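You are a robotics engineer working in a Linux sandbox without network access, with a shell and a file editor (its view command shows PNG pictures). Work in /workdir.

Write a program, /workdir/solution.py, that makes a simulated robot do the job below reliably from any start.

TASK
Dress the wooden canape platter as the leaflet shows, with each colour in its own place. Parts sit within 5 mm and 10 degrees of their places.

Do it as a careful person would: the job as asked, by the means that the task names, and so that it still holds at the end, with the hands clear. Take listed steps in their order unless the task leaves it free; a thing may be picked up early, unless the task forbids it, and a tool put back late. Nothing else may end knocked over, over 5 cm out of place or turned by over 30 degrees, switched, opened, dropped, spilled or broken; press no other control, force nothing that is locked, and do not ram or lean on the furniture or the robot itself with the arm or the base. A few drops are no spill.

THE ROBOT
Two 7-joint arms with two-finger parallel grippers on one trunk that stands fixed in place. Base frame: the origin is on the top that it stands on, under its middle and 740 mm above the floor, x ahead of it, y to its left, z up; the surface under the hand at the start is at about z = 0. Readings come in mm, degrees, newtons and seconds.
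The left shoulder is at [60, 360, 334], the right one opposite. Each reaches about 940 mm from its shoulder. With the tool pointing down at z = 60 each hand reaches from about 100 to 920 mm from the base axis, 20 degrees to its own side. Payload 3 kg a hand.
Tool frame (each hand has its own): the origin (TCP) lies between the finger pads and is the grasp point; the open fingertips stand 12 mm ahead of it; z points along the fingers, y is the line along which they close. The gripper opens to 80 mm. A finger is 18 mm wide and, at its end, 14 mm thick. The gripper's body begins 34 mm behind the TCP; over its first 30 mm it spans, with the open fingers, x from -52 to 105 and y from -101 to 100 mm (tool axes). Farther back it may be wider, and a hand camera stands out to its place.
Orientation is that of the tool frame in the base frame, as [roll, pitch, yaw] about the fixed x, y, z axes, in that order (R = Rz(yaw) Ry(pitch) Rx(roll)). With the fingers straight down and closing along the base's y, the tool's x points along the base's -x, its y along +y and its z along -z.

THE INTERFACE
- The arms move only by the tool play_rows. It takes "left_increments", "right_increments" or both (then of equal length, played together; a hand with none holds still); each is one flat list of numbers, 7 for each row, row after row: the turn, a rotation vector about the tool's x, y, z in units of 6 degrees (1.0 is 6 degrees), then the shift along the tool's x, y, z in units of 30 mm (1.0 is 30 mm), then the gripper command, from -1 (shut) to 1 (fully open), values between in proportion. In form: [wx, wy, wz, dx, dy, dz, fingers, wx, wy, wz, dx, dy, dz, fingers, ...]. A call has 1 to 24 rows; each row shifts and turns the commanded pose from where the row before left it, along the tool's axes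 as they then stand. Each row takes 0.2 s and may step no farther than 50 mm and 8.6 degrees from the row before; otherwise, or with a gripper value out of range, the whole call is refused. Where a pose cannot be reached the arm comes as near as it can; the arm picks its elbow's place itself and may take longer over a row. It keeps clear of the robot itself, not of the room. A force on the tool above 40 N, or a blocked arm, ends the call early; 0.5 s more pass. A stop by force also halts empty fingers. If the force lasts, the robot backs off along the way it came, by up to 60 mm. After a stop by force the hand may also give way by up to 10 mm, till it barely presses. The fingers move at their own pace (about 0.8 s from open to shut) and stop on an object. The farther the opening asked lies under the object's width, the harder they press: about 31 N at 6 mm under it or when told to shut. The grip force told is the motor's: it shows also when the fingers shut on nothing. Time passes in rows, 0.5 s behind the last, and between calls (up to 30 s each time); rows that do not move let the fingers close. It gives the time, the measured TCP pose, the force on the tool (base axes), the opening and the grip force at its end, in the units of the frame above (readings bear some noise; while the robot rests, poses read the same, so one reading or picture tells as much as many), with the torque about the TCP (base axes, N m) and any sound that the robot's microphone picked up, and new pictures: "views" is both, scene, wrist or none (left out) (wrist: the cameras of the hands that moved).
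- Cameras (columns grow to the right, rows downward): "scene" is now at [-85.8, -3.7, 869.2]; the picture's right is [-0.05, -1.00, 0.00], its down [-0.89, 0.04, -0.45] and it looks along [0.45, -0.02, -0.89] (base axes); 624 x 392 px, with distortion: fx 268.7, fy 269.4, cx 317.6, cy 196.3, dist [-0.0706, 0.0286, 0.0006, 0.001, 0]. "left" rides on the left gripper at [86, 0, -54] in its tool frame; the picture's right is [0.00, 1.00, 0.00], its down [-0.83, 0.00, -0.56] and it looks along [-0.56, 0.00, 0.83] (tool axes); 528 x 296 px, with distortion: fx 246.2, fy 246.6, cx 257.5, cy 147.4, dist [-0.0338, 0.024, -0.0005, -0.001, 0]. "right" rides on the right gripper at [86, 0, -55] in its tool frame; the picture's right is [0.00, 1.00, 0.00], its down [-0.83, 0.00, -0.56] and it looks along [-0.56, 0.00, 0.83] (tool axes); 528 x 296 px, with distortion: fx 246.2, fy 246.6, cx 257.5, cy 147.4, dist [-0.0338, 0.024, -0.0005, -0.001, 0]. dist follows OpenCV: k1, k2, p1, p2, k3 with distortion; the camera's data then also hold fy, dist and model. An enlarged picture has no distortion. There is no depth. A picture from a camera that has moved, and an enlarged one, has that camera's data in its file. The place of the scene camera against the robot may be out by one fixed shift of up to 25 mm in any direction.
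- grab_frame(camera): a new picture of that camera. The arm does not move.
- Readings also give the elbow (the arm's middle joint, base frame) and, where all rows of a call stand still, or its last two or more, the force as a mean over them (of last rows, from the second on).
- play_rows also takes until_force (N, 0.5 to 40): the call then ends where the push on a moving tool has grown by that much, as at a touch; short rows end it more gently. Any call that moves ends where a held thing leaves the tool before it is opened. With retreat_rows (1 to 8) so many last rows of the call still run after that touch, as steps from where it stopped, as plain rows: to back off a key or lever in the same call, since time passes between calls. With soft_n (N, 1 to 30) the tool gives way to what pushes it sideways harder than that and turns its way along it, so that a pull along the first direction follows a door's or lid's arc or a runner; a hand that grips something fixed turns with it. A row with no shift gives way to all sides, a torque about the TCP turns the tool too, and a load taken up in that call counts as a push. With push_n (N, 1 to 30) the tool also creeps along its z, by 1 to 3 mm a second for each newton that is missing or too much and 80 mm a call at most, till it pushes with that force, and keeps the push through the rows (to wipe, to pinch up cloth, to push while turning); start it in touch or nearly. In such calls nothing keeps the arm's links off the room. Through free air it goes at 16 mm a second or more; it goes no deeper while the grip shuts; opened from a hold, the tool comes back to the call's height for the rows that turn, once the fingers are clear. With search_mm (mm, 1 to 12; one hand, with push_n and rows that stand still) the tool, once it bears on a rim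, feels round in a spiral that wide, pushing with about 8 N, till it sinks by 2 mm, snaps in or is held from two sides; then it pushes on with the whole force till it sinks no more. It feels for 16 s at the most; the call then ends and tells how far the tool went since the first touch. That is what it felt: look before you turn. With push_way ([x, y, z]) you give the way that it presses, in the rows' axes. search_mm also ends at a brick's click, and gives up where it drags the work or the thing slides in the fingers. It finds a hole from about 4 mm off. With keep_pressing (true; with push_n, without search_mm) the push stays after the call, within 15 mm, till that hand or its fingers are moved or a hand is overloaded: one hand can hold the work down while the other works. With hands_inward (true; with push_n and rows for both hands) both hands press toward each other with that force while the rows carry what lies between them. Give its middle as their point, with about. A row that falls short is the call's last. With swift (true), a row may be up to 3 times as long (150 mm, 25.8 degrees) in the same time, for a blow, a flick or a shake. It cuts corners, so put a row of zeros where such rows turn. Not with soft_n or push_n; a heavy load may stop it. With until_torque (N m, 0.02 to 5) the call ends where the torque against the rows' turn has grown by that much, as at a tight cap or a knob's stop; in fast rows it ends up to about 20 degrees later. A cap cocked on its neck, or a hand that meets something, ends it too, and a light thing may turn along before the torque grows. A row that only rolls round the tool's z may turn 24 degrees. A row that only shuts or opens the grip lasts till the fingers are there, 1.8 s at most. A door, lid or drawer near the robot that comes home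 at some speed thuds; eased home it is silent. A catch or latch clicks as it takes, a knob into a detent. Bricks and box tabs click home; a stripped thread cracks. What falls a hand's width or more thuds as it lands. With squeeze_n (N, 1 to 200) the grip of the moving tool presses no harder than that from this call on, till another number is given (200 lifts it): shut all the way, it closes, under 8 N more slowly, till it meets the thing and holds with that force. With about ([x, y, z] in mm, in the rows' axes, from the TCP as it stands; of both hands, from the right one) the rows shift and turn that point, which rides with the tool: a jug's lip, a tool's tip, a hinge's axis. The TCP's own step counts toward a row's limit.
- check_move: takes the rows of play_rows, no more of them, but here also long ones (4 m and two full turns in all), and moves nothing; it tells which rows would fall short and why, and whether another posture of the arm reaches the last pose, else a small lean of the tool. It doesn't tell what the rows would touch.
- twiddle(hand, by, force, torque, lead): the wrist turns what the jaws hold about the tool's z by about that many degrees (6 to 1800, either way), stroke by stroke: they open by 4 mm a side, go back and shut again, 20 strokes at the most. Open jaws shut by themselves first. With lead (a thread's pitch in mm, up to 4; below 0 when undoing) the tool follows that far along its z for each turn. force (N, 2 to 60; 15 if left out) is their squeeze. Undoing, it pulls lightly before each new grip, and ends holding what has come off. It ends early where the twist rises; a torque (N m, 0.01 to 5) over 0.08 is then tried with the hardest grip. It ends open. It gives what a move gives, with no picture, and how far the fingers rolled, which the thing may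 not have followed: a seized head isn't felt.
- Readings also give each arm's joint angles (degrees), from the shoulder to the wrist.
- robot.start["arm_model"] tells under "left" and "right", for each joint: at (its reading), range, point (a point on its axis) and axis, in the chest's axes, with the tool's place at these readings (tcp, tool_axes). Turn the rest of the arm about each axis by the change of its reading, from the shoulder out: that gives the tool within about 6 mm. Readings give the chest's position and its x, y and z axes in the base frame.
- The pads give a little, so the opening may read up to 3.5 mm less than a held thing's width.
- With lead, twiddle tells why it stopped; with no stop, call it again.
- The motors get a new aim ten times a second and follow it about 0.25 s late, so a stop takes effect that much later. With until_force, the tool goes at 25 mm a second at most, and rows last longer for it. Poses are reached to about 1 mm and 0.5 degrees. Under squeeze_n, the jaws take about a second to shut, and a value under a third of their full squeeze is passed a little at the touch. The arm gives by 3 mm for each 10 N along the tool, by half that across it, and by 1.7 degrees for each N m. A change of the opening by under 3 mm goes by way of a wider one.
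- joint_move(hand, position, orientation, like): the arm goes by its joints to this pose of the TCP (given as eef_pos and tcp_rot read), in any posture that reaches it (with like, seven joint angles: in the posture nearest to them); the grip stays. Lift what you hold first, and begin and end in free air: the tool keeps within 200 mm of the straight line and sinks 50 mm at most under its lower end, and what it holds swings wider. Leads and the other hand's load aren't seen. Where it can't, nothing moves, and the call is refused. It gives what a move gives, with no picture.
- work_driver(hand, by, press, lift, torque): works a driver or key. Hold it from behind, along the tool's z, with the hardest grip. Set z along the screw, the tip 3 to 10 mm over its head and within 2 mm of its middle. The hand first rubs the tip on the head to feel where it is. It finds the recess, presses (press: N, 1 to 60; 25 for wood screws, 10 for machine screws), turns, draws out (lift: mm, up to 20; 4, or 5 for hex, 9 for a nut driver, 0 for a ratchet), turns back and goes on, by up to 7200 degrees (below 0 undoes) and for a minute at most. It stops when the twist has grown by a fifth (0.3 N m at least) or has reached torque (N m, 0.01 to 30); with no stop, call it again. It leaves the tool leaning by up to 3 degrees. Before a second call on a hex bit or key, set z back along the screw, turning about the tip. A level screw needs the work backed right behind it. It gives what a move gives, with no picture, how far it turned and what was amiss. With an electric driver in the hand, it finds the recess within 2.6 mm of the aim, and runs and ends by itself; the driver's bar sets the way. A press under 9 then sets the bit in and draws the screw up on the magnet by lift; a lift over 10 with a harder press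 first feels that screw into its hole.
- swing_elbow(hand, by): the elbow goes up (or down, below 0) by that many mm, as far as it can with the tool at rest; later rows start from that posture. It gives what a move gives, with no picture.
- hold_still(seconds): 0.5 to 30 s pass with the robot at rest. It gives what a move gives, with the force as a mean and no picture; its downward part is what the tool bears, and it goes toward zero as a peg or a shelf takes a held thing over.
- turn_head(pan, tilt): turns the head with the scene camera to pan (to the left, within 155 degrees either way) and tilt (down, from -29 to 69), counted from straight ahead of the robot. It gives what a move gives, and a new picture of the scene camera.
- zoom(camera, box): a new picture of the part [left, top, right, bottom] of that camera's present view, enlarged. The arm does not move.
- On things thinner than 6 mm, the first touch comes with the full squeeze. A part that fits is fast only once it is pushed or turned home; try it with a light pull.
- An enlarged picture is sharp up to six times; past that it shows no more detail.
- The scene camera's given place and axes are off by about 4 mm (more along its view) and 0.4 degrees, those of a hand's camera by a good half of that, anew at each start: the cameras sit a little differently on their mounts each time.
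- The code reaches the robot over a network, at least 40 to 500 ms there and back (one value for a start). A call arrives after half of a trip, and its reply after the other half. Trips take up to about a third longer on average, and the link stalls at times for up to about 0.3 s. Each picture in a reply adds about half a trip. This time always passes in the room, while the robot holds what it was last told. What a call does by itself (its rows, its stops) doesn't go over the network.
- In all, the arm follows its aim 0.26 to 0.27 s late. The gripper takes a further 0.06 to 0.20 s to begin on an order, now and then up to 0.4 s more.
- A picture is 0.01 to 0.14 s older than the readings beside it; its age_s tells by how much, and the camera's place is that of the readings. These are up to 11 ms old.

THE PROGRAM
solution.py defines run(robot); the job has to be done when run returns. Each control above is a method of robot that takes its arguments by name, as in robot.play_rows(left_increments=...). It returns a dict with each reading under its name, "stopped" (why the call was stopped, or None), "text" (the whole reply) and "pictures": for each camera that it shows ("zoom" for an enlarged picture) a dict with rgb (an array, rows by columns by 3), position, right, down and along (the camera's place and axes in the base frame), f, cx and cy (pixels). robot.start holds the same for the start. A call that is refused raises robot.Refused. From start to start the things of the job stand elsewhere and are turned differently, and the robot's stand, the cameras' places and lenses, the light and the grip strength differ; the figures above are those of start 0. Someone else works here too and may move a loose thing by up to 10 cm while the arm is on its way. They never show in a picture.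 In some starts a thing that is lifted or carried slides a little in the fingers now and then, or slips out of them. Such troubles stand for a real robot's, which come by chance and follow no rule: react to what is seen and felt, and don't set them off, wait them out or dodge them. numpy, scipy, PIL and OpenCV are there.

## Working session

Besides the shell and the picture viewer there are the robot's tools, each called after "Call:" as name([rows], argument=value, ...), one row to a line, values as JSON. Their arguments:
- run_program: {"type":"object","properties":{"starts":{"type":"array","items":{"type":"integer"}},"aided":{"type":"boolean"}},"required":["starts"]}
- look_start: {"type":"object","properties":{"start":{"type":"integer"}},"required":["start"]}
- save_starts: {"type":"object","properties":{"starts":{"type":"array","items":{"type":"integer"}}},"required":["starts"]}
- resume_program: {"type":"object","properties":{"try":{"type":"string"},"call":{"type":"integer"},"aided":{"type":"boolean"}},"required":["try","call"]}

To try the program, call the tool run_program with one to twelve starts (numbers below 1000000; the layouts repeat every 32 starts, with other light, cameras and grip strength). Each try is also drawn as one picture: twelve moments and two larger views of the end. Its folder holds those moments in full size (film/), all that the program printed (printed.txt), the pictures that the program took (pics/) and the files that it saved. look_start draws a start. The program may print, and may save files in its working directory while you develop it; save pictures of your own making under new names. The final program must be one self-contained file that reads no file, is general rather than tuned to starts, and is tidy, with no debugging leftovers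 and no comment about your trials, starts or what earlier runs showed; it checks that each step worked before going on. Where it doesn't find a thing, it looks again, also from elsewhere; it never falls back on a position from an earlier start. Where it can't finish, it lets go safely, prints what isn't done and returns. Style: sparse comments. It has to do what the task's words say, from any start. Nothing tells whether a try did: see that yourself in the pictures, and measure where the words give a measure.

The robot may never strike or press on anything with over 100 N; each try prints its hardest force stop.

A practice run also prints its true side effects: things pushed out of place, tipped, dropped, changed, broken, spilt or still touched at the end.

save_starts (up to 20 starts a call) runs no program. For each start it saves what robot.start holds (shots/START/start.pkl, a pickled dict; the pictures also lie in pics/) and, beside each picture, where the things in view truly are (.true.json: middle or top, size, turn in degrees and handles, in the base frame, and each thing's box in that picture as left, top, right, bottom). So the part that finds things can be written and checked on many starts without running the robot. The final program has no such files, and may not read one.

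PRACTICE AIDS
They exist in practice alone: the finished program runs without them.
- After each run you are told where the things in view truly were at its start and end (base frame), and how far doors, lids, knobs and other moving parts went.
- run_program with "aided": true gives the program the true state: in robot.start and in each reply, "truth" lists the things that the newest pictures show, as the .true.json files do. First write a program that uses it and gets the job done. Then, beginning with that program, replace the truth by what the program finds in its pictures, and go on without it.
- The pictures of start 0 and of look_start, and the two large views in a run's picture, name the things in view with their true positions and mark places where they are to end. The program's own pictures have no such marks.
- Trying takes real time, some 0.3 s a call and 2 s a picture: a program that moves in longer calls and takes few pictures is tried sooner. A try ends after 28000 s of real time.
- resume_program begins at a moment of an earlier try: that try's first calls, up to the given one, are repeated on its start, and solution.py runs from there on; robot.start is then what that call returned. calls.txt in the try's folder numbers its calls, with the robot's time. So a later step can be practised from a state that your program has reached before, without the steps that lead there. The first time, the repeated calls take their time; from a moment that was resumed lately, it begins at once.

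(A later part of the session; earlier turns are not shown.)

```bash
cd /workdir && sed -n 1130,1560p solution.py
```

```text
def steady_holds(part):
    """The holds from which a part can go straight into its place, best first."""
    if part.shape == "cone" and part.lying:
        return sorted(cone_hold(*way) for way in lattice([-50, -35, 35, 50, 65, 80, 95, -80], [56, 48, 62], [0, 9, -9]))
    if part.shape == "cone":
        return [Hold(abs(tilt) / 20, tilt, 64) for tilt in (0, 15, -15, -30, 35, -45, 50)]
    ways = lattice([0, 14, -14, -26, 28, 42, -31, 53], [0, 4, -4, 7, -7])
    return sorted(standing_hold(part, tilt, shift) for tilt, shift in ways
                  if not part.lying and not (part.shape == "tart" and (shift or tilt > 45)))


def makeshift_holds(part, between=0):
    """The holds that get a part out of a tight place, or onto its foot, so that it can be taken up anew.

    between (-1 to 1) adds holds on a cone that lie between the usual ones.
    """
    if part.shape == "cone" and part.lying:
        ways = lattice([-35, -50, -65, -80, -95, -108, 35, 50, 65, 80, 95, 110], [14, 25, 38, 56, 68], [0, 22, -22, 42, -42])
        ways = np.unique(np.vstack([ways, ways + (ways != 0) * [7, 4, 8] * between]), axis=0)
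        return [Hold(abs(abs(tilt) - 75) / 15 + abs(height - 50) / 20 + abs(skew) / 8, tilt, height, 0, skew)
                for tilt, height, skew in ways if abs(tilt) < 90 + 0.55 * (height - 14) and (height > 19 or not skew)]
    if part.shape == "cone":
        return steady_holds(part)
    if part.lying:  # the tool leans so that it can right the part by leaning the other way
        fallen = angle(part.axis, UP)
        return [Hold(cost + lift, lean - np.sign(lean) * fallen, part.profile[-1, 0] / 2, lift=lift)
                for cost, lean in ((0, 48), (1, 40), (1, -28), (3, 28), (4, -18), (6, 14), (9, -1), (9, 1))
                for lift in (0, 7, 12) if lift < 10 or fallen > 135]
    ways = lattice([0, 14, -14, -26, 28, 42, -31, 50, 53, 56], [0, 2, 4, -4, 7, -7], [0, 3, 6])
    return [standing_hold(part, tilt, shift, lift) for tilt, shift, lift in ways
            if not lift or (tilt > 45 and part.shape == "ball" and lift + shift < 9)]


def grips(part, hold):
    """The tool's poses for one hold, from every side that lets it point down."""
    frames = swing(UP, part.axis) @ TURNS
    R = frames @ turn("yx", [hold.tilt, hold.skew]) @ DOWN
    p = part.foot + hold.height * part.axis + hold.shift * frames[:, :, 0] + hold.lift * UP - PAD * R[:, :, 2]
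    steep = (R[:, 2, 2] < -0.55) & (np.abs(R[:, 2, 1]) < 0.36)
    p, R = p[steep], R[steep]
    tips = carried(lattice([-9, 9], np.array([-1, 1]) * (hold.width(part) / 2 + 12), [12]), p, R)
    return p + np.maximum(max(part.bottom, 0) + 2.5 - tips[..., 2].min(1), 0)[:, None] * UP, R


def in_tool(part, p, R):
    return part.moved(R.T, -R.T @ p)


class Handler(Planner):
    def cramp(self, p, R, opening):
        """The cost of the straight way down to each pose; infinite where the hand would touch something."""
        cost = np.zeros(len(p))
        for was, axes in self.world.blocked:
            alike = (length(p - was) < 20) & (np.abs(R[:, :, 1] @ axes[:, 1]) > 0.96) & (R[:, :, 2] @ axes[:, 2] > 0.98)
            cost += FUTILE * alike
        corner = p + R @ [-52, 0, -34]  # the robot keeps this corner of the gripper well away from the arms' feet
        tight = np.where(np.hypot(corner[:, 0] - 60, np.abs(corner[:, 1]) - 360) > 102, 0, np.inf)
        for lift in (0, 7, 20, 35, 50):
            free = np.isfinite(tight)
            room = self.hand_room(p[free] + lift * UP, R[free], opening, among=True)
            tight[free] = np.maximum(tight[free], np.where(room > 0.5, 5 * np.exp(-room / 4) * (lift > 0), np.inf))
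        room, beside = ((self.world.from_low(carried(local[:, :3], p, R), self.world.from_clutter, top) - local[:, 3]).min(1)
                        for local, top in ((fingers(opening), CLUTTER), (PALM, CLUTTER / 2)))
        cost += 25 * ramp(beside, 18, 8)  # a thing with a wide top reaches out beyond its place on the map
        return cost + tight + 3 * ramp(room, 8, 2) + 5 * np.maximum(1 - room, 0)

    def best_stop(self, p, R, costs, near, limit=np.inf, **details):
        """The cheapest of these poses that the arm can take, if it costs less than limit; details has a row for each pose."""
        best, order = None, np.argsort(costs)
        for some in np.split(order, range(36, len(order), 36)):
            some = some[costs[some] + 1 < limit]
            if not len(some):
                break
            q, cost = self.postures(p[some], R[some], near, tries=max(3, 24 // len(some)), rise=HOVER)
            cost += costs[some]
            k, j = cost.argmin(), some[cost.argmin()]
            if cost[k] < limit:
                hover = self.arm.solve(p[j:j + 1] + HOVER * UP, R[j:j + 1], q[k:k + 1], 8)[0][0]
                best, limit = Stop(cost[k], p[j], R[j], hover, **{name: rows[j] for name, rows in details.items()}), cost[k]
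        return best

    def pick_up(self, part, holds, near, rough=None, limit=np.inf):
        """The best stop for any of these holds; rough tells how uneven the ground looks at given points."""
        poses = [grips(part, hold) for hold in holds]
        p, R = (np.concatenate(column) for column in zip(*poses))
        prices, widths, skews = np.repeat([(hold.cost, hold.width(part), np.radians(abs(hold.skew))) for hold in holds],
                                          [len(pose[0]) for pose in poses], 0).T
        spans = (widths + 18 * np.sin(skews)) / np.cos(skews)
        costs, openings = np.full(len(p), np.inf), np.zeros(len(p))
        for span in np.unique(spans):
            some, usable = np.flatnonzero(spans == span), np.minimum(span + np.array([8, 15, 24]), 80)
            tight = np.array([self.cramp(p[some], R[some], opening) for opening in usable])
            tight[1:, np.isinf(tight[0])] = np.inf
            for cost, opening in zip(tight, usable if rough else ()):
                across = opening / 2 + np.array([0, 5, 10, 15])
                tips = carried(lattice([-9, -3, 3, 9], np.r_[across, -across], [12]), p[some], R[some])
                from_rim, low = self.world.from_rim(tips), tips[..., 2] < TRAY + 1
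                beyond_rim = from_rim * self.world.from_rim(part.middle) < 0
                cost += (rough(tips) * (1 + 5 * low * ramp(np.abs(from_rim), 14, 9))).mean(1) + 5 * (low & beyond_rim).any(1)
            costs[some], openings[some] = tight.min(0), usable[tight.argmin(0)]
        return self.best_stop(p, R, costs + prices + 10 * R[:, 2, 1] ** 2, near, limit, opening=openings, width=widths, span=spans)

    def set_down(self, held, R, middle, rim, near):
        """The best pose, turned from R in plan, that puts the held part's middle there or as little above as can be.

        The fingertips stay above the height rim, so that they drag nothing along as they open.
        """
        R, opening = TURNS @ R, held.width + 11
        p, costs = middle - R @ held.middle, np.full(len(R), np.inf)
        tips = carried(lattice([-9, 9], [-opening / 2 - 14, opening / 2 + 14], [12]), p, R)
        least = max(rim + 2.5 - tips[..., 2].min(), 0)
        for drop in least + np.array([0, 1, 2, 3.5]):
            left = np.isinf(costs)
            p[left, 2] = (middle - R[left] @ held.middle)[:, 2] + drop
            costs[left] = self.cramp(p[left], R[left], opening) + (drop / 2) ** 2
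        return self.best_stop(p, R, costs, near, opening=np.full(len(R), opening))

    def deliver(self, held, target, near):
        return self.set_down(held, swing(held.axis, UP), target.middle, target.hidden_under, near)

    def transfer(self, part, target, near, rough=None):
        """The best stop for picking up a part that is meant for target, with the cost of the whole way; or None."""
        best, limit = None, 2 * DETOUR
        for hold in steady_holds(part):
            first = hold.cost + 2.5 < limit and self.pick_up(part, [hold], near, rough, limit - 1)
            if first:
                second = self.deliver(in_tool(part, first.p, first.R), target, first.hover)
                if second and first.cost + second.cost < limit:
                    limit = first.cost + second.cost
                    best = replace(first, cost=limit)
        if limit > DETOUR + 2:
            holds = makeshift_holds(part, self.random.uniform(-1, 1, 3) * (part.kind in self.world.tumbled))
            first = self.pick_up(part, holds, near, rough, limit - DETOUR if best else np.inf)
            if first:
                return replace(first, cost=first.cost + DETOUR, direct=False)
        return best

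    def amid(self, loose):
        """This planner in a world with other loose parts."""
        twin = copy(self)
        twin.world = copy(self.world)
        twin.world.loose = loose
        return twin

    def roll(self, part, near):
        """The best stop, in the middle of a fingertip's stroke, for rolling or dragging a part toward open ground; or None."""
        height = 62 if part.shape == "cone" else part.profile[-1, 0] / 2
        radius = np.interp(height, *part.profile.T)
        top = part.foot + height * part.axis + (radius if part.rolls else height) * UP
        reaches = {"tart": [0, -10, -16, -19], "cup": [12, 4, -3], "ball": [9, 4], "cone": [12.5]}[part.shape]  # past its middle
        sides = np.array([-97, 97] if part.shape == "cone" else [-90, 90]) + np.degrees(np.arctan2(part.axis[1], part.axis[0]))
        rest, options = self.amid([other for other in self.world.loose if other is not part]), []
        for bearing in sides if part.lying else np.arange(0, 360, 15):
            way = heading(bearing)
            gain = np.diff(rest.world.openness(np.array([top, top + way * STROKE / 2]))[1])[0]
            for quarter, tilt, reach in lattice([0, 90, 180, 270], np.linspace(-29, 58, 13), reaches) if gain > 2 else ():
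                R = turn("yz", [tilt, bearing + quarter]) @ DOWN
                tip = lattice([-9, 9], [-14, 14], [12]) @ R.T
                lowest = tip[tip[:, 2] < tip[:, 2].min() + 1]
                behind = ((lowest.mean(0) - lowest) @ way).max()
                cost = (tilt / 30) ** 2 + (reaches[0] - reach - gain) / 4
                options.append((top + (behind - reach) * way - lowest.mean(0), R, STROKE * way, cost))
        if not options:
            return None
        p, R, strokes, costs = map(np.array, zip(*options))
        costs += rest.cramp(p - 2 * UP, R, 0) / 2 + rest.cramp(p + strokes - 2 * UP, R, 0) / 4
        return self.best_stop(p + strokes / 2, R, costs, near, stroke=strokes)

    def aside(self, held, R, near):
        """A stop that puts the held part on bare table, well clear of everything and not far from the platter.

        The tool leans as in R, or as nearly so as the table lets it.
        """
        world, spots, hand = self.world, self.world.grid.points[::3, ::3].reshape(-1, 3), np.vstack([PALM, fingers(60)])
        ease = Rotation.from_rotvec(3 * unit(np.cross(R[:, 2], -UP)), degrees=True).as_matrix()
        while R[2, 2] > -0.9 and (hand[:, :3] @ R[2] - hand[:, 3]).min() < held.moved(R, np.zeros(3)).bottom + 1:
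            R = ease @ R
        part = held.moved(R, np.zeros(3))
        clear, worth = world.openness(spots)
        worth -= 0.12 * length(spots - [*world.platter[:2], 0]) + 0.2 * np.maximum(240 - spots[:, 0], 0)
        worth[clear < length(part.middle - part.foot) + 22] = -FAR
        for _ in range(8):
            k = worth.argmax()
            stop = worth[k] > -FAR and self.set_down(held, R, spots[k] + (part.middle[2] - part.bottom) * UP, 0, near)
            if stop:
                return stop
            worth[length(spots - spots[k]) < 70] = -FAR
        raise Trouble("there is no free spot on the table")


# ---------------------------------------------------------------- moving and looking

PARKED = np.array([0.0, -34, 0, 109, 0, 120, 0])
SQUEEZE = 10


class Trouble(Exception):
    """A step did not work out."""


class NoWay(Trouble):
    """The arm cannot get there; nothing has happened."""


class Slipped(Trouble):
    def __init__(self, text, place):
        super().__init__(text)
        self.place = place * [1, 1, 0]


class Link:
    """The robot and its latest readings."""

    def __init__(self, robot):
        self.robot, self.state = robot, robot.start

    def ask(self, control, **arguments):
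        try:
            return getattr(self.robot, control)(**arguments)
        except self.robot.Refused as refusal:
            raise NoWay(f"{control} was refused: {refusal}") from None

    def call(self, control, **arguments):
        self.state = self.ask(control, **arguments)
        return self.state["stopped"]


class Hand:
    def __init__(self, link, name):
        self.link, self.name, self.arm = link, name, Arm(link.state, name)
        self.grip, self.held, self.taken, self.tint = 80.0, None, None, None
        self.mount = camera_mount(link.state["pictures"][name], self.pose, self.opening)

    @property
    def pose(self):
        angles = self.link.state[f"{self.name}_tcp_rot"]
        return np.array(self.link.state[f"{self.name}_eef_pos"]), turn("xyz", angles)

    @property
    def joints(self):
        return np.array(self.link.state[f"{self.name}_joint angles"])

    @property
    def opening(self):
        return self.link.state[f"{self.name}_opening"]

    @property
    def parked(self):
        return length(self.pose[0] - self.arm.pose(PARKED)[0][0]) < 15

    @property
    def load(self):
        """The held part in the base frame."""
        p, R = self.pose
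        return self.held.moved(R, p)

    def move(self, control, **arguments):
        """Tells why the move was stopped, if it was. A part that has only shifted in the fingers counts as held."""
        stopped = self.link.call(control, **arguments)
        if self.held and stopped and "left the tool" in stopped:
            self.link.call("hold_still", seconds=1.5)
        if self.held and self.opening < 5:
            kind, self.held = self.held.kind, None
            raise Slipped(f"the {kind} slipped out of the fingers", self.pose[0])
        return stopped

    def rows(self, rows, **options):
        flat = [float(value) for row in rows for value in (*row, self.grip / 40 - 1)]
        return self.move("play_rows", **{f"{self.name}_increments": flat}, **options)

    def line(self, p, R=None, step=20, **options):
        """Move straight to a pose; tells why the move was stopped, if it was."""
        here, axes = self.pose
        spin = np.zeros(3) if R is None else Rotation.from_matrix(axes.T @ R).as_rotvec(degrees=True)
        count = int(min(max(length(p - here) / step, length(spin) / 5) + 1, 24))
        rows = []
        for _ in range(count):
            rows.append([*(spin / count / 6), *((p - here) @ axes / count / 30)])
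            axes = axes @ Rotation.from_rotvec(spin / count, degrees=True).as_matrix()
        return self.rows(rows, **options)

    def rise(self, by, step=20):
        if stopped := self.line(self.pose[0] + by * UP, step=step):
            raise Trouble(stopped)

    def set_fingers(self, opening):
        if abs(min(opening, 80) - self.grip) > 0.5:
            self.grip = min(opening, 80)
            self.rows([np.zeros(6)] * 2, squeeze_n=SQUEEZE)

    def joint_move(self, goal):
        """Go straight through joint space, in steps short enough to leave the robot no other way."""
        start = self.joints
        if np.abs(goal - start).max() < 0.3:
            return
        for q in np.linspace(start, goal, int(np.abs((goal - start) / [40, 40, 50, 40, 70, 70, 120]).max()) + 2)[1:]:
            (p,), (R,) = self.arm.pose(q)
            try:
                stopped = self.move("joint_move", hand=self.name, position=p.tolist(), like=q.tolist(),
                                    orientation=Rotation.from_matrix(R).as_euler("xyz", degrees=True).tolist())
            except NoWay:  # rows go where the robot refuses to plan by its joints
                poses = zip(*self.arm.pose(np.linspace(self.joints, q, 6)[1:]))
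                stopped = next(filter(None, (self.line(*pose) for pose in poses)), None)
                if not stopped and length(self.pose[0] - p) > 6:
                    raise
            if stopped:
                raise Trouble(stopped)

    def view(self):
        picture = self.link.ask("grab_frame", camera=self.name)["pictures"][self.name]
        view = View(picture, self.pose, self.opening, self.mount, self.tint)
        if self.tint is None:
            self.tint = view.tint
        return view

    def enlarged(self, view, point, radius):
        """An enlarged picture of what lies around a point in this hand's present view."""
        middle, half = view.project(point), radius * view.focal / length(view.position - point)
        box = np.clip([middle - half, middle + half], 0, view.open.shape[::-1]).astype(int)
        picture = self.link.ask("zoom", camera=self.name, box=box.ravel().tolist())["pictures"]["zoom"]
        return View(picture, self.pose, self.opening, (self.mount[0], self.pose[1].T @ camera_axes(picture)), self.tint)


# ---------------------------------------------------------------- getting about

SHIFTED = 1.8  # a platter that seems to have moved by less than this has not


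class Scout:
    """Brings the hands and their cameras to where they are needed; one arm works while the other is parked."""

    def __init__(self, robot):
        self.link = Link(robot)
        self.hands = [Hand(self.link, name) for name in ("left", "right")]
        self.world = None

    def other(self, hand):
        return self.hands[1 - self.hands.index(hand)]

    def planner(self, hand):
        return Handler(self.world, hand.arm, self.other(hand).arm, PARKED)

    def change_cost(self, hand):
        return 0 if self.other(hand).parked else 1.5

    def travel(self, hand, goal):
        other = self.other(hand)
        if goal is not PARKED and not other.parked:
            self.travel(other, PARKED)
        way = Planner(self.world, hand.arm, other.arm, other.joints).way(hand.joints, goal, hand.opening, hand.held)
        if way is None:
            raise NoWay("there is no free way")
        for q in way:
            hand.joint_move(q)

    def view(self, hand):
        """A picture of the table, less what the arms, the tall things and the held part hide of it."""
        view = hand.view()
        for solid in self.world.hulls():
            view.hide(solid)
        for each in self.hands:
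            body = np.c_[each.arm.body(each.joints)[0], each.arm.radii + 5]
            for k in range(len(body) - (4 if each is hand else 1)):
                view.hide(body[k:k + 2])
        return view.without([hand.load] if hand.held else [])

    def look(self, target, distance, hands=None, **wishes):
        """A picture of the target by whichever hand gets it most easily."""
        for tries, scale in ((2, 1), (6, 1.3), (6, 1.8)):
            options = [(cost + self.change_cost(hand), hand, q) for hand in hands or self.hands for cost, q
                       in self.planner(hand).looks(target, distance * scale, hand.mount, hand.joints, tries, **wishes)]
            for _, hand, q in sorted(options, key=lambda option: option[0])[:3]:
                try:
                    self.travel(hand, q)
                except NoWay:
                    continue
                if not hand.held:
                    hand.set_fingers(80)
                return self.view(hand)
        raise NoWay("no camera can be brought over that place")

    def take_in_room(self):
        for hand in self.hands:
            hand.set_fingers(80)
            hand.rise(max(480 - hand.pose[0][2], 0), step=35)
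            hand.joint_move(PARKED)
        views = [hand.view() for hand in self.hands]
        back, right = find_walls(views)
        leaflets = find_leaflets(views, back, right)
        platter, _ = find_platter(views, (back - 640, right + 250), (leaflets[0][0] - 60, right + 950))
        self.world = world = World(back - 5, right, leaflets, platter)
        for view in views:
            for solid in world.hulls():
                view.hide(solid)
            world.note_table(view)

    def locate_platter(self, hands=None):
        """Find the platter's place anew from above; tells how far it has moved, and gives the last picture."""
        world, before = self.world, self.world.platter
        for reach, distance in ((130, 290), (300, 450), (500, 560)):
            corners = on_platter(world.platter, lattice(np.linspace(-150, 150, 7), [-70, 70], [DECK]))
            views = []
            for group in hands or [self.hands]:
                with suppress(NoWay):
                    views.append(self.look(corners.mean(0), distance, group, wanted=corners))
            if not views:
                continue
            platter, share = world.fit_platter(views)
            if share < 0.55 or not platter_shows(views[-1].without(world.loose + world.placed), platter):
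                platter, share = find_platter(views, world.platter[:2] - reach, world.platter[:2] + reach)
                if share < 0.5:
                    continue
            moved = length(on_platter(platter, [(-108, 0, 0), (108, 0, 0)]) - on_platter(before, [(-108, 0, 0), (108, 0, 0)])).max()
            if hands or moved > SHIFTED:
                world.platter = platter
            for view in views:
                world.note_table(view)
            return moved, views[-1]
        raise Trouble("the platter is not to be found")

    def calibrate(self, hand):
        """Correct the aim of a hand's camera: the platter must show in one place however the hand is turned."""
        platter = self.world.platter
        views = [self.look(on_platter(platter, DECK * UP), 290, [hand], right=heading(platter[2] + roll)) for roll in (0, 90, 180)]
        numbers, shares = fit_outline(views, askew_outline, [*platter, 0, 0, 0], [5, 5, 2, 0.25, 0.25, 0.25], [6, 3, 2])
        if shares.min() > 0.55 and length(numbers[3:]) < 1:
            hand.mount = [turn("xyz", numbers[3:]) @ each for each in hand.mount]
            self.world.platter = numbers[:3]
```

```bash
cd /workdir && sed -n 1560,1903p solution.py
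```

```text
    def search(self, enough, around=None):
        """Look over the table until enough() holds: first around a given point, then the most hidden part."""
        world = self.world
        grid = Grid((world.back - 880, world.right + 30), (world.back - 30, world.right + 1250), 20)
        cells = grid.points + 12 * UP
        unseen = np.min([screen.distance(cells) for screen in world.screens()], 0) > 0
        likely = Block([world.back - 760, world.right + 110, -FAR], [FAR, world.right + 1080, FAR]).distance(cells) < 0
        weight = 0.15 + likely + (0 if around is None else 10 * (length(cells - around) < 200))
        while unseen.any() and not enough():
            crowd = ndimage.gaussian_filter(unseen * weight, 5, mode="constant") * unseen
            target = cells.reshape(-1, 3)[crowd.argmax()]
            with suppress(NoWay):
                view = self.look(target, 420, wanted=cells[unseen & (weight > 0.3 * crowd.max())])
                world.take_stock(view)
                in_sight = view.at(cv2.erode(view.open, np.ones((15, 15)), borderValue=0), cells) > 0.99
                unseen &= ~(in_sight & (length(cells - view.position) < SHARP))
            unseen &= length(cells - target) > 50


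# ---------------------------------------------------------------- the job

class Job(Scout):
    def __init__(self, robot):
        super().__init__(robot)
        self.failed_at, self.lost_at = [], None

    def failures(self, part):
        return sum(length(part.middle - place) < 25 for place in self.failed_at)

    def plan(self, part, target, hands, rough=None):
        """The hand that best brings the part to target, and its stop; no stop if none can take it up."""
        return self.cheapest([(hand, self.planner(hand).transfer(part, target, hand.joints, rough)) for hand in hands])

    def cheapest(self, options):
        return min(options, key=lambda option: option[1].cost + self.change_cost(option[0]) if option[1] else FAR)

    def choose(self, target):
        """The part to deal with next for a target; those that have given trouble come last."""
        world = self.world

        def candidates():
            return [part for part in world.loose if part.kind == target.kind]

        def hemmed_in(cone):
            rest = [part for part in world.loose if part is cone] + [target]
            return not any(self.planner(hand).amid(rest).pick_up(cone, makeshift_holds(cone), hand.joints, limit=7.5)
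                           for hand in self.hands)

        self.search(candidates, self.lost_at)
        if not candidates():
            raise Trouble(f"no {target.kind} is to be found")
        near = sorted(world.loose, key=lambda part: length(part.middle - target.middle))
        for part in near:  # a cone in its hole stands in the way of getting at those that lie close by
            if part.shape == target.shape == "cone" and length(part.middle - target.middle) < 240:
                if part.lying and self.failures(part) < 2 and hemmed_in(part):
                    return part
        return min((part for part in near if part.kind == target.kind), key=self.failures)

    def study(self, part, target):
        """Look closely at a part. Gives it as now seen, with the best hand and stop for picking it up."""
        world, kind = self.world, part.kind
        place = self.lost_at = part.middle
        hand, stop = self.plan(part, target, self.hands)
        view = self.look(place, 250, [hand] if stop else None)
        self.settle_leaflets(view, place)
        world.take_stock(view)
        if part in world.loose:  # too much of it is hidden to find it afresh
            world.loose.remove(part)
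            world.loose += [seen for seen in [fit_resting(view, part)] if seen.score > 0.4]
        part = min((part for part in world.loose if part.kind == kind), key=lambda part: length(part.middle - place), default=None)
        if part is None or length(part.middle - place) > 130:
            raise Trouble(f"the {kind} has gone from its place")
        if part.shape == "cup" and kind in world.tumbled and abs(part.axis[2]) > 0.8:
            part = self.which_way_up(part)
        hand, stop = self.plan(part, target, [hand], roughness(view))
        if stop is None or stop.cost > 9:
            hand, stop = self.plan(part, target, self.hands, roughness(view))
        bearable = DETOUR + 7 + self.failures(part) if part.rolls else FUTILE
        if (part.lying or part.shape != "cone") and (stop is None or stop.cost > bearable):
            rolling = self.cheapest([(each, self.planner(each).roll(part, each.joints)) for each in self.hands])
            hand, stop = rolling if rolling[1] else (hand, stop)
        return part, hand, stop

    def which_way_up(self, cup):
        """A standing cup, upright or upside down as a close look shows it."""
        view = self.look(cup.middle, 220)
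        hand = min(self.hands, key=lambda hand: length(hand.pose[0] - view.tool[0]))
        if open_above(hand.enlarged(view, cup.middle + 10 * UP, 20), cup) == cup.lying:
            self.world.loose.remove(cup)
            cup = cup.reversed()
            self.world.loose.append(cup)
        return cup

    def settle_leaflets(self, view, place):
        """Refine the place of a leaflet that stands near the work."""
        world = self.world
        for k, leaflet in enumerate(world.leaflets):
            if leaflet_block(leaflet).distance(place) < 140:
                bare = copy(view)
                bare.open = view.unmasked
                bare = bare.without(world.loose)
                fitted, (share,) = fit_outline([bare], easel_outline, leaflet, [0.5, 1.5, 0.08], [9, 4, 2])
                if share > 0.5:
                    world.leaflets[k] = fitted

    def lower(self, hand, p, R):
        """Go straight down to a pose, feeling for a touch; tells how far above it the hand stopped."""
        hand.line(p + max(hand.pose[0][2] - p[2], 8) * UP, R)
        touch = hand.line(p + 8 * UP, R, step=2.5, until_force=3)
        if not touch:
            hand.line(p + 7 * UP, R)
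            touch = hand.line(p, R, step=1, until_force=3)
        miss = hand.pose[0] - p
        return miss[2] if length(miss[:2]) < 3 else HOVER

    def approach(self, hand, stop):
        if not hand.held:
            hand.set_fingers(stop.opening)
        try:
            self.travel(hand, stop.hover)
        except NoWay:
            self.world.blocked.append((stop.p, stop.R))
            raise

    def roll(self, hand, part, stop):
        """Roll or drag a part out of a place where the fingers cannot get round it."""
        self.approach(hand, stop)
        if self.lower(hand, stop.p + 4 * UP, stop.R) < 3:
            start = stop.p - stop.stroke / 2
            hand.line(start + 4 * UP, stop.R, step=2, until_force=3)
            hand.line(start - 8 * UP, stop.R, step=1, until_force=3)
            hand.line(hand.pose[0] + stop.stroke / 2, step=1.5, push_n=2, push_way=(-UP @ stop.R).tolist())
            hand.line(hand.pose[0] + stop.stroke / 2, step=2, until_force=8)
            part.foot = part.foot + stop.stroke / 3
        else:
            self.world.blocked.append((stop.p, stop.R))
        hand.rise(HOVER, step=10)

    def aim(self, hand, part, stop):
        """A last look from over a stop; gives the part as seen, and the stop's pose made to fit it."""
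        view = hand.view()
        seen = fit_part([view], part, [4, 4, 1.2] + ([1, 4] if part.lying else [0.5, 0.5]), [8, 4, 2])
        if seen.score < 0.3 / max(self.failures(part), 1) or length(seen.middle - part.middle) > 6:
            self.world.loose.remove(part)
            raise Trouble(f"the {part.kind} is no longer where it was")
        R = swing(part.axis, seen.axis) @ stop.R
        p = seen.middle + R @ stop.R.T @ (stop.p - part.middle)
        p[2] = max(p[2], stop.p[2] - 1)
        return seen, p, R

    def pick_up(self, hand, part, stop):
        world = self.world
        self.approach(hand, stop)
        world.blocked.append((stop.p, stop.R))  # until it has worked
        seen, p, R = self.aim(hand, part, stop)
        short = self.lower(hand, p, R)
        if short > 3.5 and stop.opening > stop.span + 6:  # a finger may get past if it stays close to the part
            hand.rise(4)
            hand.set_fingers(stop.span + 4)
            short = self.lower(hand, p, R)
        if short > 3.5:
            hand.line(p + HOVER * UP, R)
            raise Trouble(f"the fingers do not get down to the {part.kind}")
        hand.set_fingers(0)
        world.loose.remove(part)
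        if abs(hand.opening + 1 - stop.width) > (7.5 if part.shape == "cone" else 3.5):
            hand.set_fingers(stop.opening)
            hand.rise(HOVER)
            raise Trouble(f"the {part.kind} was not caught")
        hand.held, hand.taken = in_tool(seen, *hand.pose), R
        hand.held.foot[1] -= (hand.held.foot - hand.held.axis * (hand.held.foot @ hand.held.axis))[1]
        hand.rise(HOVER, step=10)
        world.blocked.pop()

    def check_hold(self, hand):
        """Look how the part sits in the fingers. Gives the picture, and whether the part has slid."""
        view, expected, (p, R) = hand.view(), hand.load, hand.pose
        plain = expected.shape in ("tart", "cup")
        seen = near = fit_part([view], expected, [2 if plain else 0.5, 0.3, 0.6, 0.5, 0.3], [6, 4, 4], R)
        if near.score < 0.5 and expected.shape != "cone":  # too little of a held cone shows; a touch tells if it has slid
            pivot, slack = p + PAD * R[:, 2], [3, 0.5, 3] + ([4, 1] if plain else [0.1, 0.1])
            turns = [R @ turn("y", swung) @ R.T for swung in ((0, -12, 12, -25, 25) if plain else (0,))]
            fits = [fit_part([view], expected.moved(T, pivot - T @ pivot), slack, [14, 6, 4], R) for T in turns]
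            seen = max(fits, key=lambda fit: fit.score - angle(fit.axis, expected.axis) / 150)
        clearly, shift = seen.score > max(near.score + 0.25, 0.55), seen.middle - expected.middle
        if clearly and not plain and length(np.cross(shift, unit(expected.middle - view.position))) > 1.5:
            raise Trouble(f"the {expected.kind} has slid in the fingers")
        slid = plain and (clearly or (seen.score > 0.6 and length(shift) > 1.5))
        if slid:
            hand.held = in_tool(seen, p, R)
        return view.without([hand.load]), slid

    def release(self, hand, stop):
        hand.held = None
        hand.set_fingers(stop.opening)
        hand.rise(HOVER, step=10)

    def put_aside(self, hand):
        """Lay the held part on a free spot of the table."""
        R = hand.taken if hand.held.shape == "cone" else swing(hand.held.axis, UP)
        stop = self.planner(hand).aside(hand.held, R, hand.joints)
        self.approach(hand, stop)
        self.lower(hand, stop.p - 2 * UP, stop.R)
        self.world.loose.append(hand.load)
        self.release(hand, stop)

    def set_down(self, hand, slot):
        world, sure = self.world, False
        for _ in range(5):
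            target = world.place(slot)
            stop = self.planner(hand).deliver(hand.held, target, hand.joints)
            if stop is None:
                break
            self.approach(hand, stop)
            view, slid = self.check_hold(hand)
            if slid:
                continue
            if not sure and not platter_shows(view.without(world.placed + world.loose), world.platter):
                sure = self.locate_platter()[0] < SHIFTED
                continue
            if self.lower(hand, stop.p, stop.R) < (10 if target.shape == "cone" else 4):
                return self.release(hand, stop)
            hand.line(stop.p + HOVER * UP, stop.R)
            if self.locate_platter()[0] < SHIFTED:
                break
        raise Trouble(f"the {slot.kind} does not go into its place")

    def sighting(self, slot, view):
        """A slot's part as the picture shows it, and how far it is from its place."""
        target = self.world.place(slot)
        seen = fit_part([view], target, [3, 3, 0.2, 0.1, 0.1], [8, 4, 2])
        return seen, length(seen.middle - target.middle) if seen.score > 0.3 else FAR

    def confirm(self, slot, view):
        """Whether a slot's part is in its place. A doubt is settled from above; a part that sits badly counts as loose."""
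        slot.filled = True
        for look in (lambda: view, lambda: self.locate_platter()[1], lambda: self.look(self.world.place(slot).middle, 190)):
            seen, off = self.sighting(slot, look())
            if off < (6 if seen.shape == "cone" else 3.8):
                return True
        slot.filled = False
        if off < FAR:
            self.world.loose.append(seen)
        self.lost_at = seen.middle
        return False

    def fill(self, slot):
        """One go at filling a slot; what lies in its way is taken off first."""
        target = self.world.place(slot)
        bulk = target.balls()
        strays = [part for part in self.world.loose if (part.distance(bulk[:, :3]) < bulk[:, 3] + 5).any()]
        part = max(strays, key=lambda part: part.middle[2]) if strays else self.choose(target)
        self.failed_at.append(part.middle)
        part, hand, stop = self.study(part, target)
        if stop is None:
            raise Trouble(f"no hand can take up the {part.kind}")
        if stop.stroke is not None:
            return self.roll(hand, part, stop)
        self.pick_up(hand, part, stop)
        if not stop.direct or part.kind != slot.kind or len(strays) > 1:
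            return self.put_aside(hand)
        self.set_down(hand, slot)
        if not self.confirm(slot, hand.view()):
            raise Trouble(f"the {slot.kind} does not sit in its place")

    def recover(self, trouble):
        """After a mishap, get the hands empty and clear; if it came with a part in hand, see what the platter holds."""
        upset = any(hand.held for hand in self.hands)
        for _ in range(8):
            print(trouble)
            if isinstance(trouble, Slipped):
                upset, self.lost_at = True, trouble.place
            try:
                for hand in self.hands:
                    if hand.pose[0][2] < 70:
                        hand.rise(HOVER, step=10)
                    if hand.held:
                        self.put_aside(hand)
                return upset and self.inspect()
            except Trouble as next_trouble:
                trouble = next_trouble
        raise trouble

    def inspect(self):
        """See from above what the platter holds; a fallen part may have landed in place, or knocked another off."""
        world = self.world
        _, view = self.locate_platter()
        for top, upcoming in list(world.stacks()):
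            astray = upcoming and upcoming.kind in world.lacking() and SHAPE[upcoming.kind] != "cup"
            seen, off = self.sighting(upcoming, view) if astray else (None, FAR)
            if off < 3 and seen.score > 0.6:
                upcoming.filled = True
            elif top and not self.confirm(top, view):
                print(f"the {top.kind} has left its place")
                world.tumbled.add(top.kind)
        world.take_stock(view)

    def dress(self):
        self.take_in_room()
        self.locate_platter([[hand] for hand in self.hands])
        for hand in reversed(self.hands):
            with suppress(NoWay):
                self.calibrate(hand)
        world = self.world
        self.search(lambda: not world.lacking())
        tries = dict.fromkeys(world.slots, 0)
        while step := next((step for step in world.steps if not all(slot.filled for slot in step)), None):
            slot = min((slot for slot in step if not slot.filled), key=lambda slot: tries[slot] // 3)
            tries[slot] += 1
            if tries[slot] > 18:
                raise Trouble(f"the {slot.kind} cannot be put in its place")
            try:
                self.fill(slot)
                if all(slot.filled for slot in step):
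                    self.inspect()
            except Trouble as trouble:
                world.tumbled.add(slot.kind)
                self.recover(trouble)

    def leave(self):
        """Let go of anything still held, as low as it will go, and take the hands away."""
        for hand in self.hands:
            with suppress(Trouble):
                if hand.held:
                    hand.line(hand.pose[0] - hand.load.bottom * UP, until_force=3)
                    hand.held = None
                    hand.set_fingers(hand.opening + 15)
                    hand.rise(HOVER)
            with suppress(Trouble):
                self.travel(hand, PARKED)


def run(robot):
    job = Job(robot)
    try:
        job.dress()
    except Trouble as trouble:
        print("Giving up:", trouble)
    if job.world is None:
        return print("Not done: nothing is on the platter.")
    job.leave()
    missing = [slot.kind for slot in job.world.slots if not slot.filled]
    print(f"Not done: the platter lacks {', '.join(missing)}." if missing else "The platter is dressed.")
```

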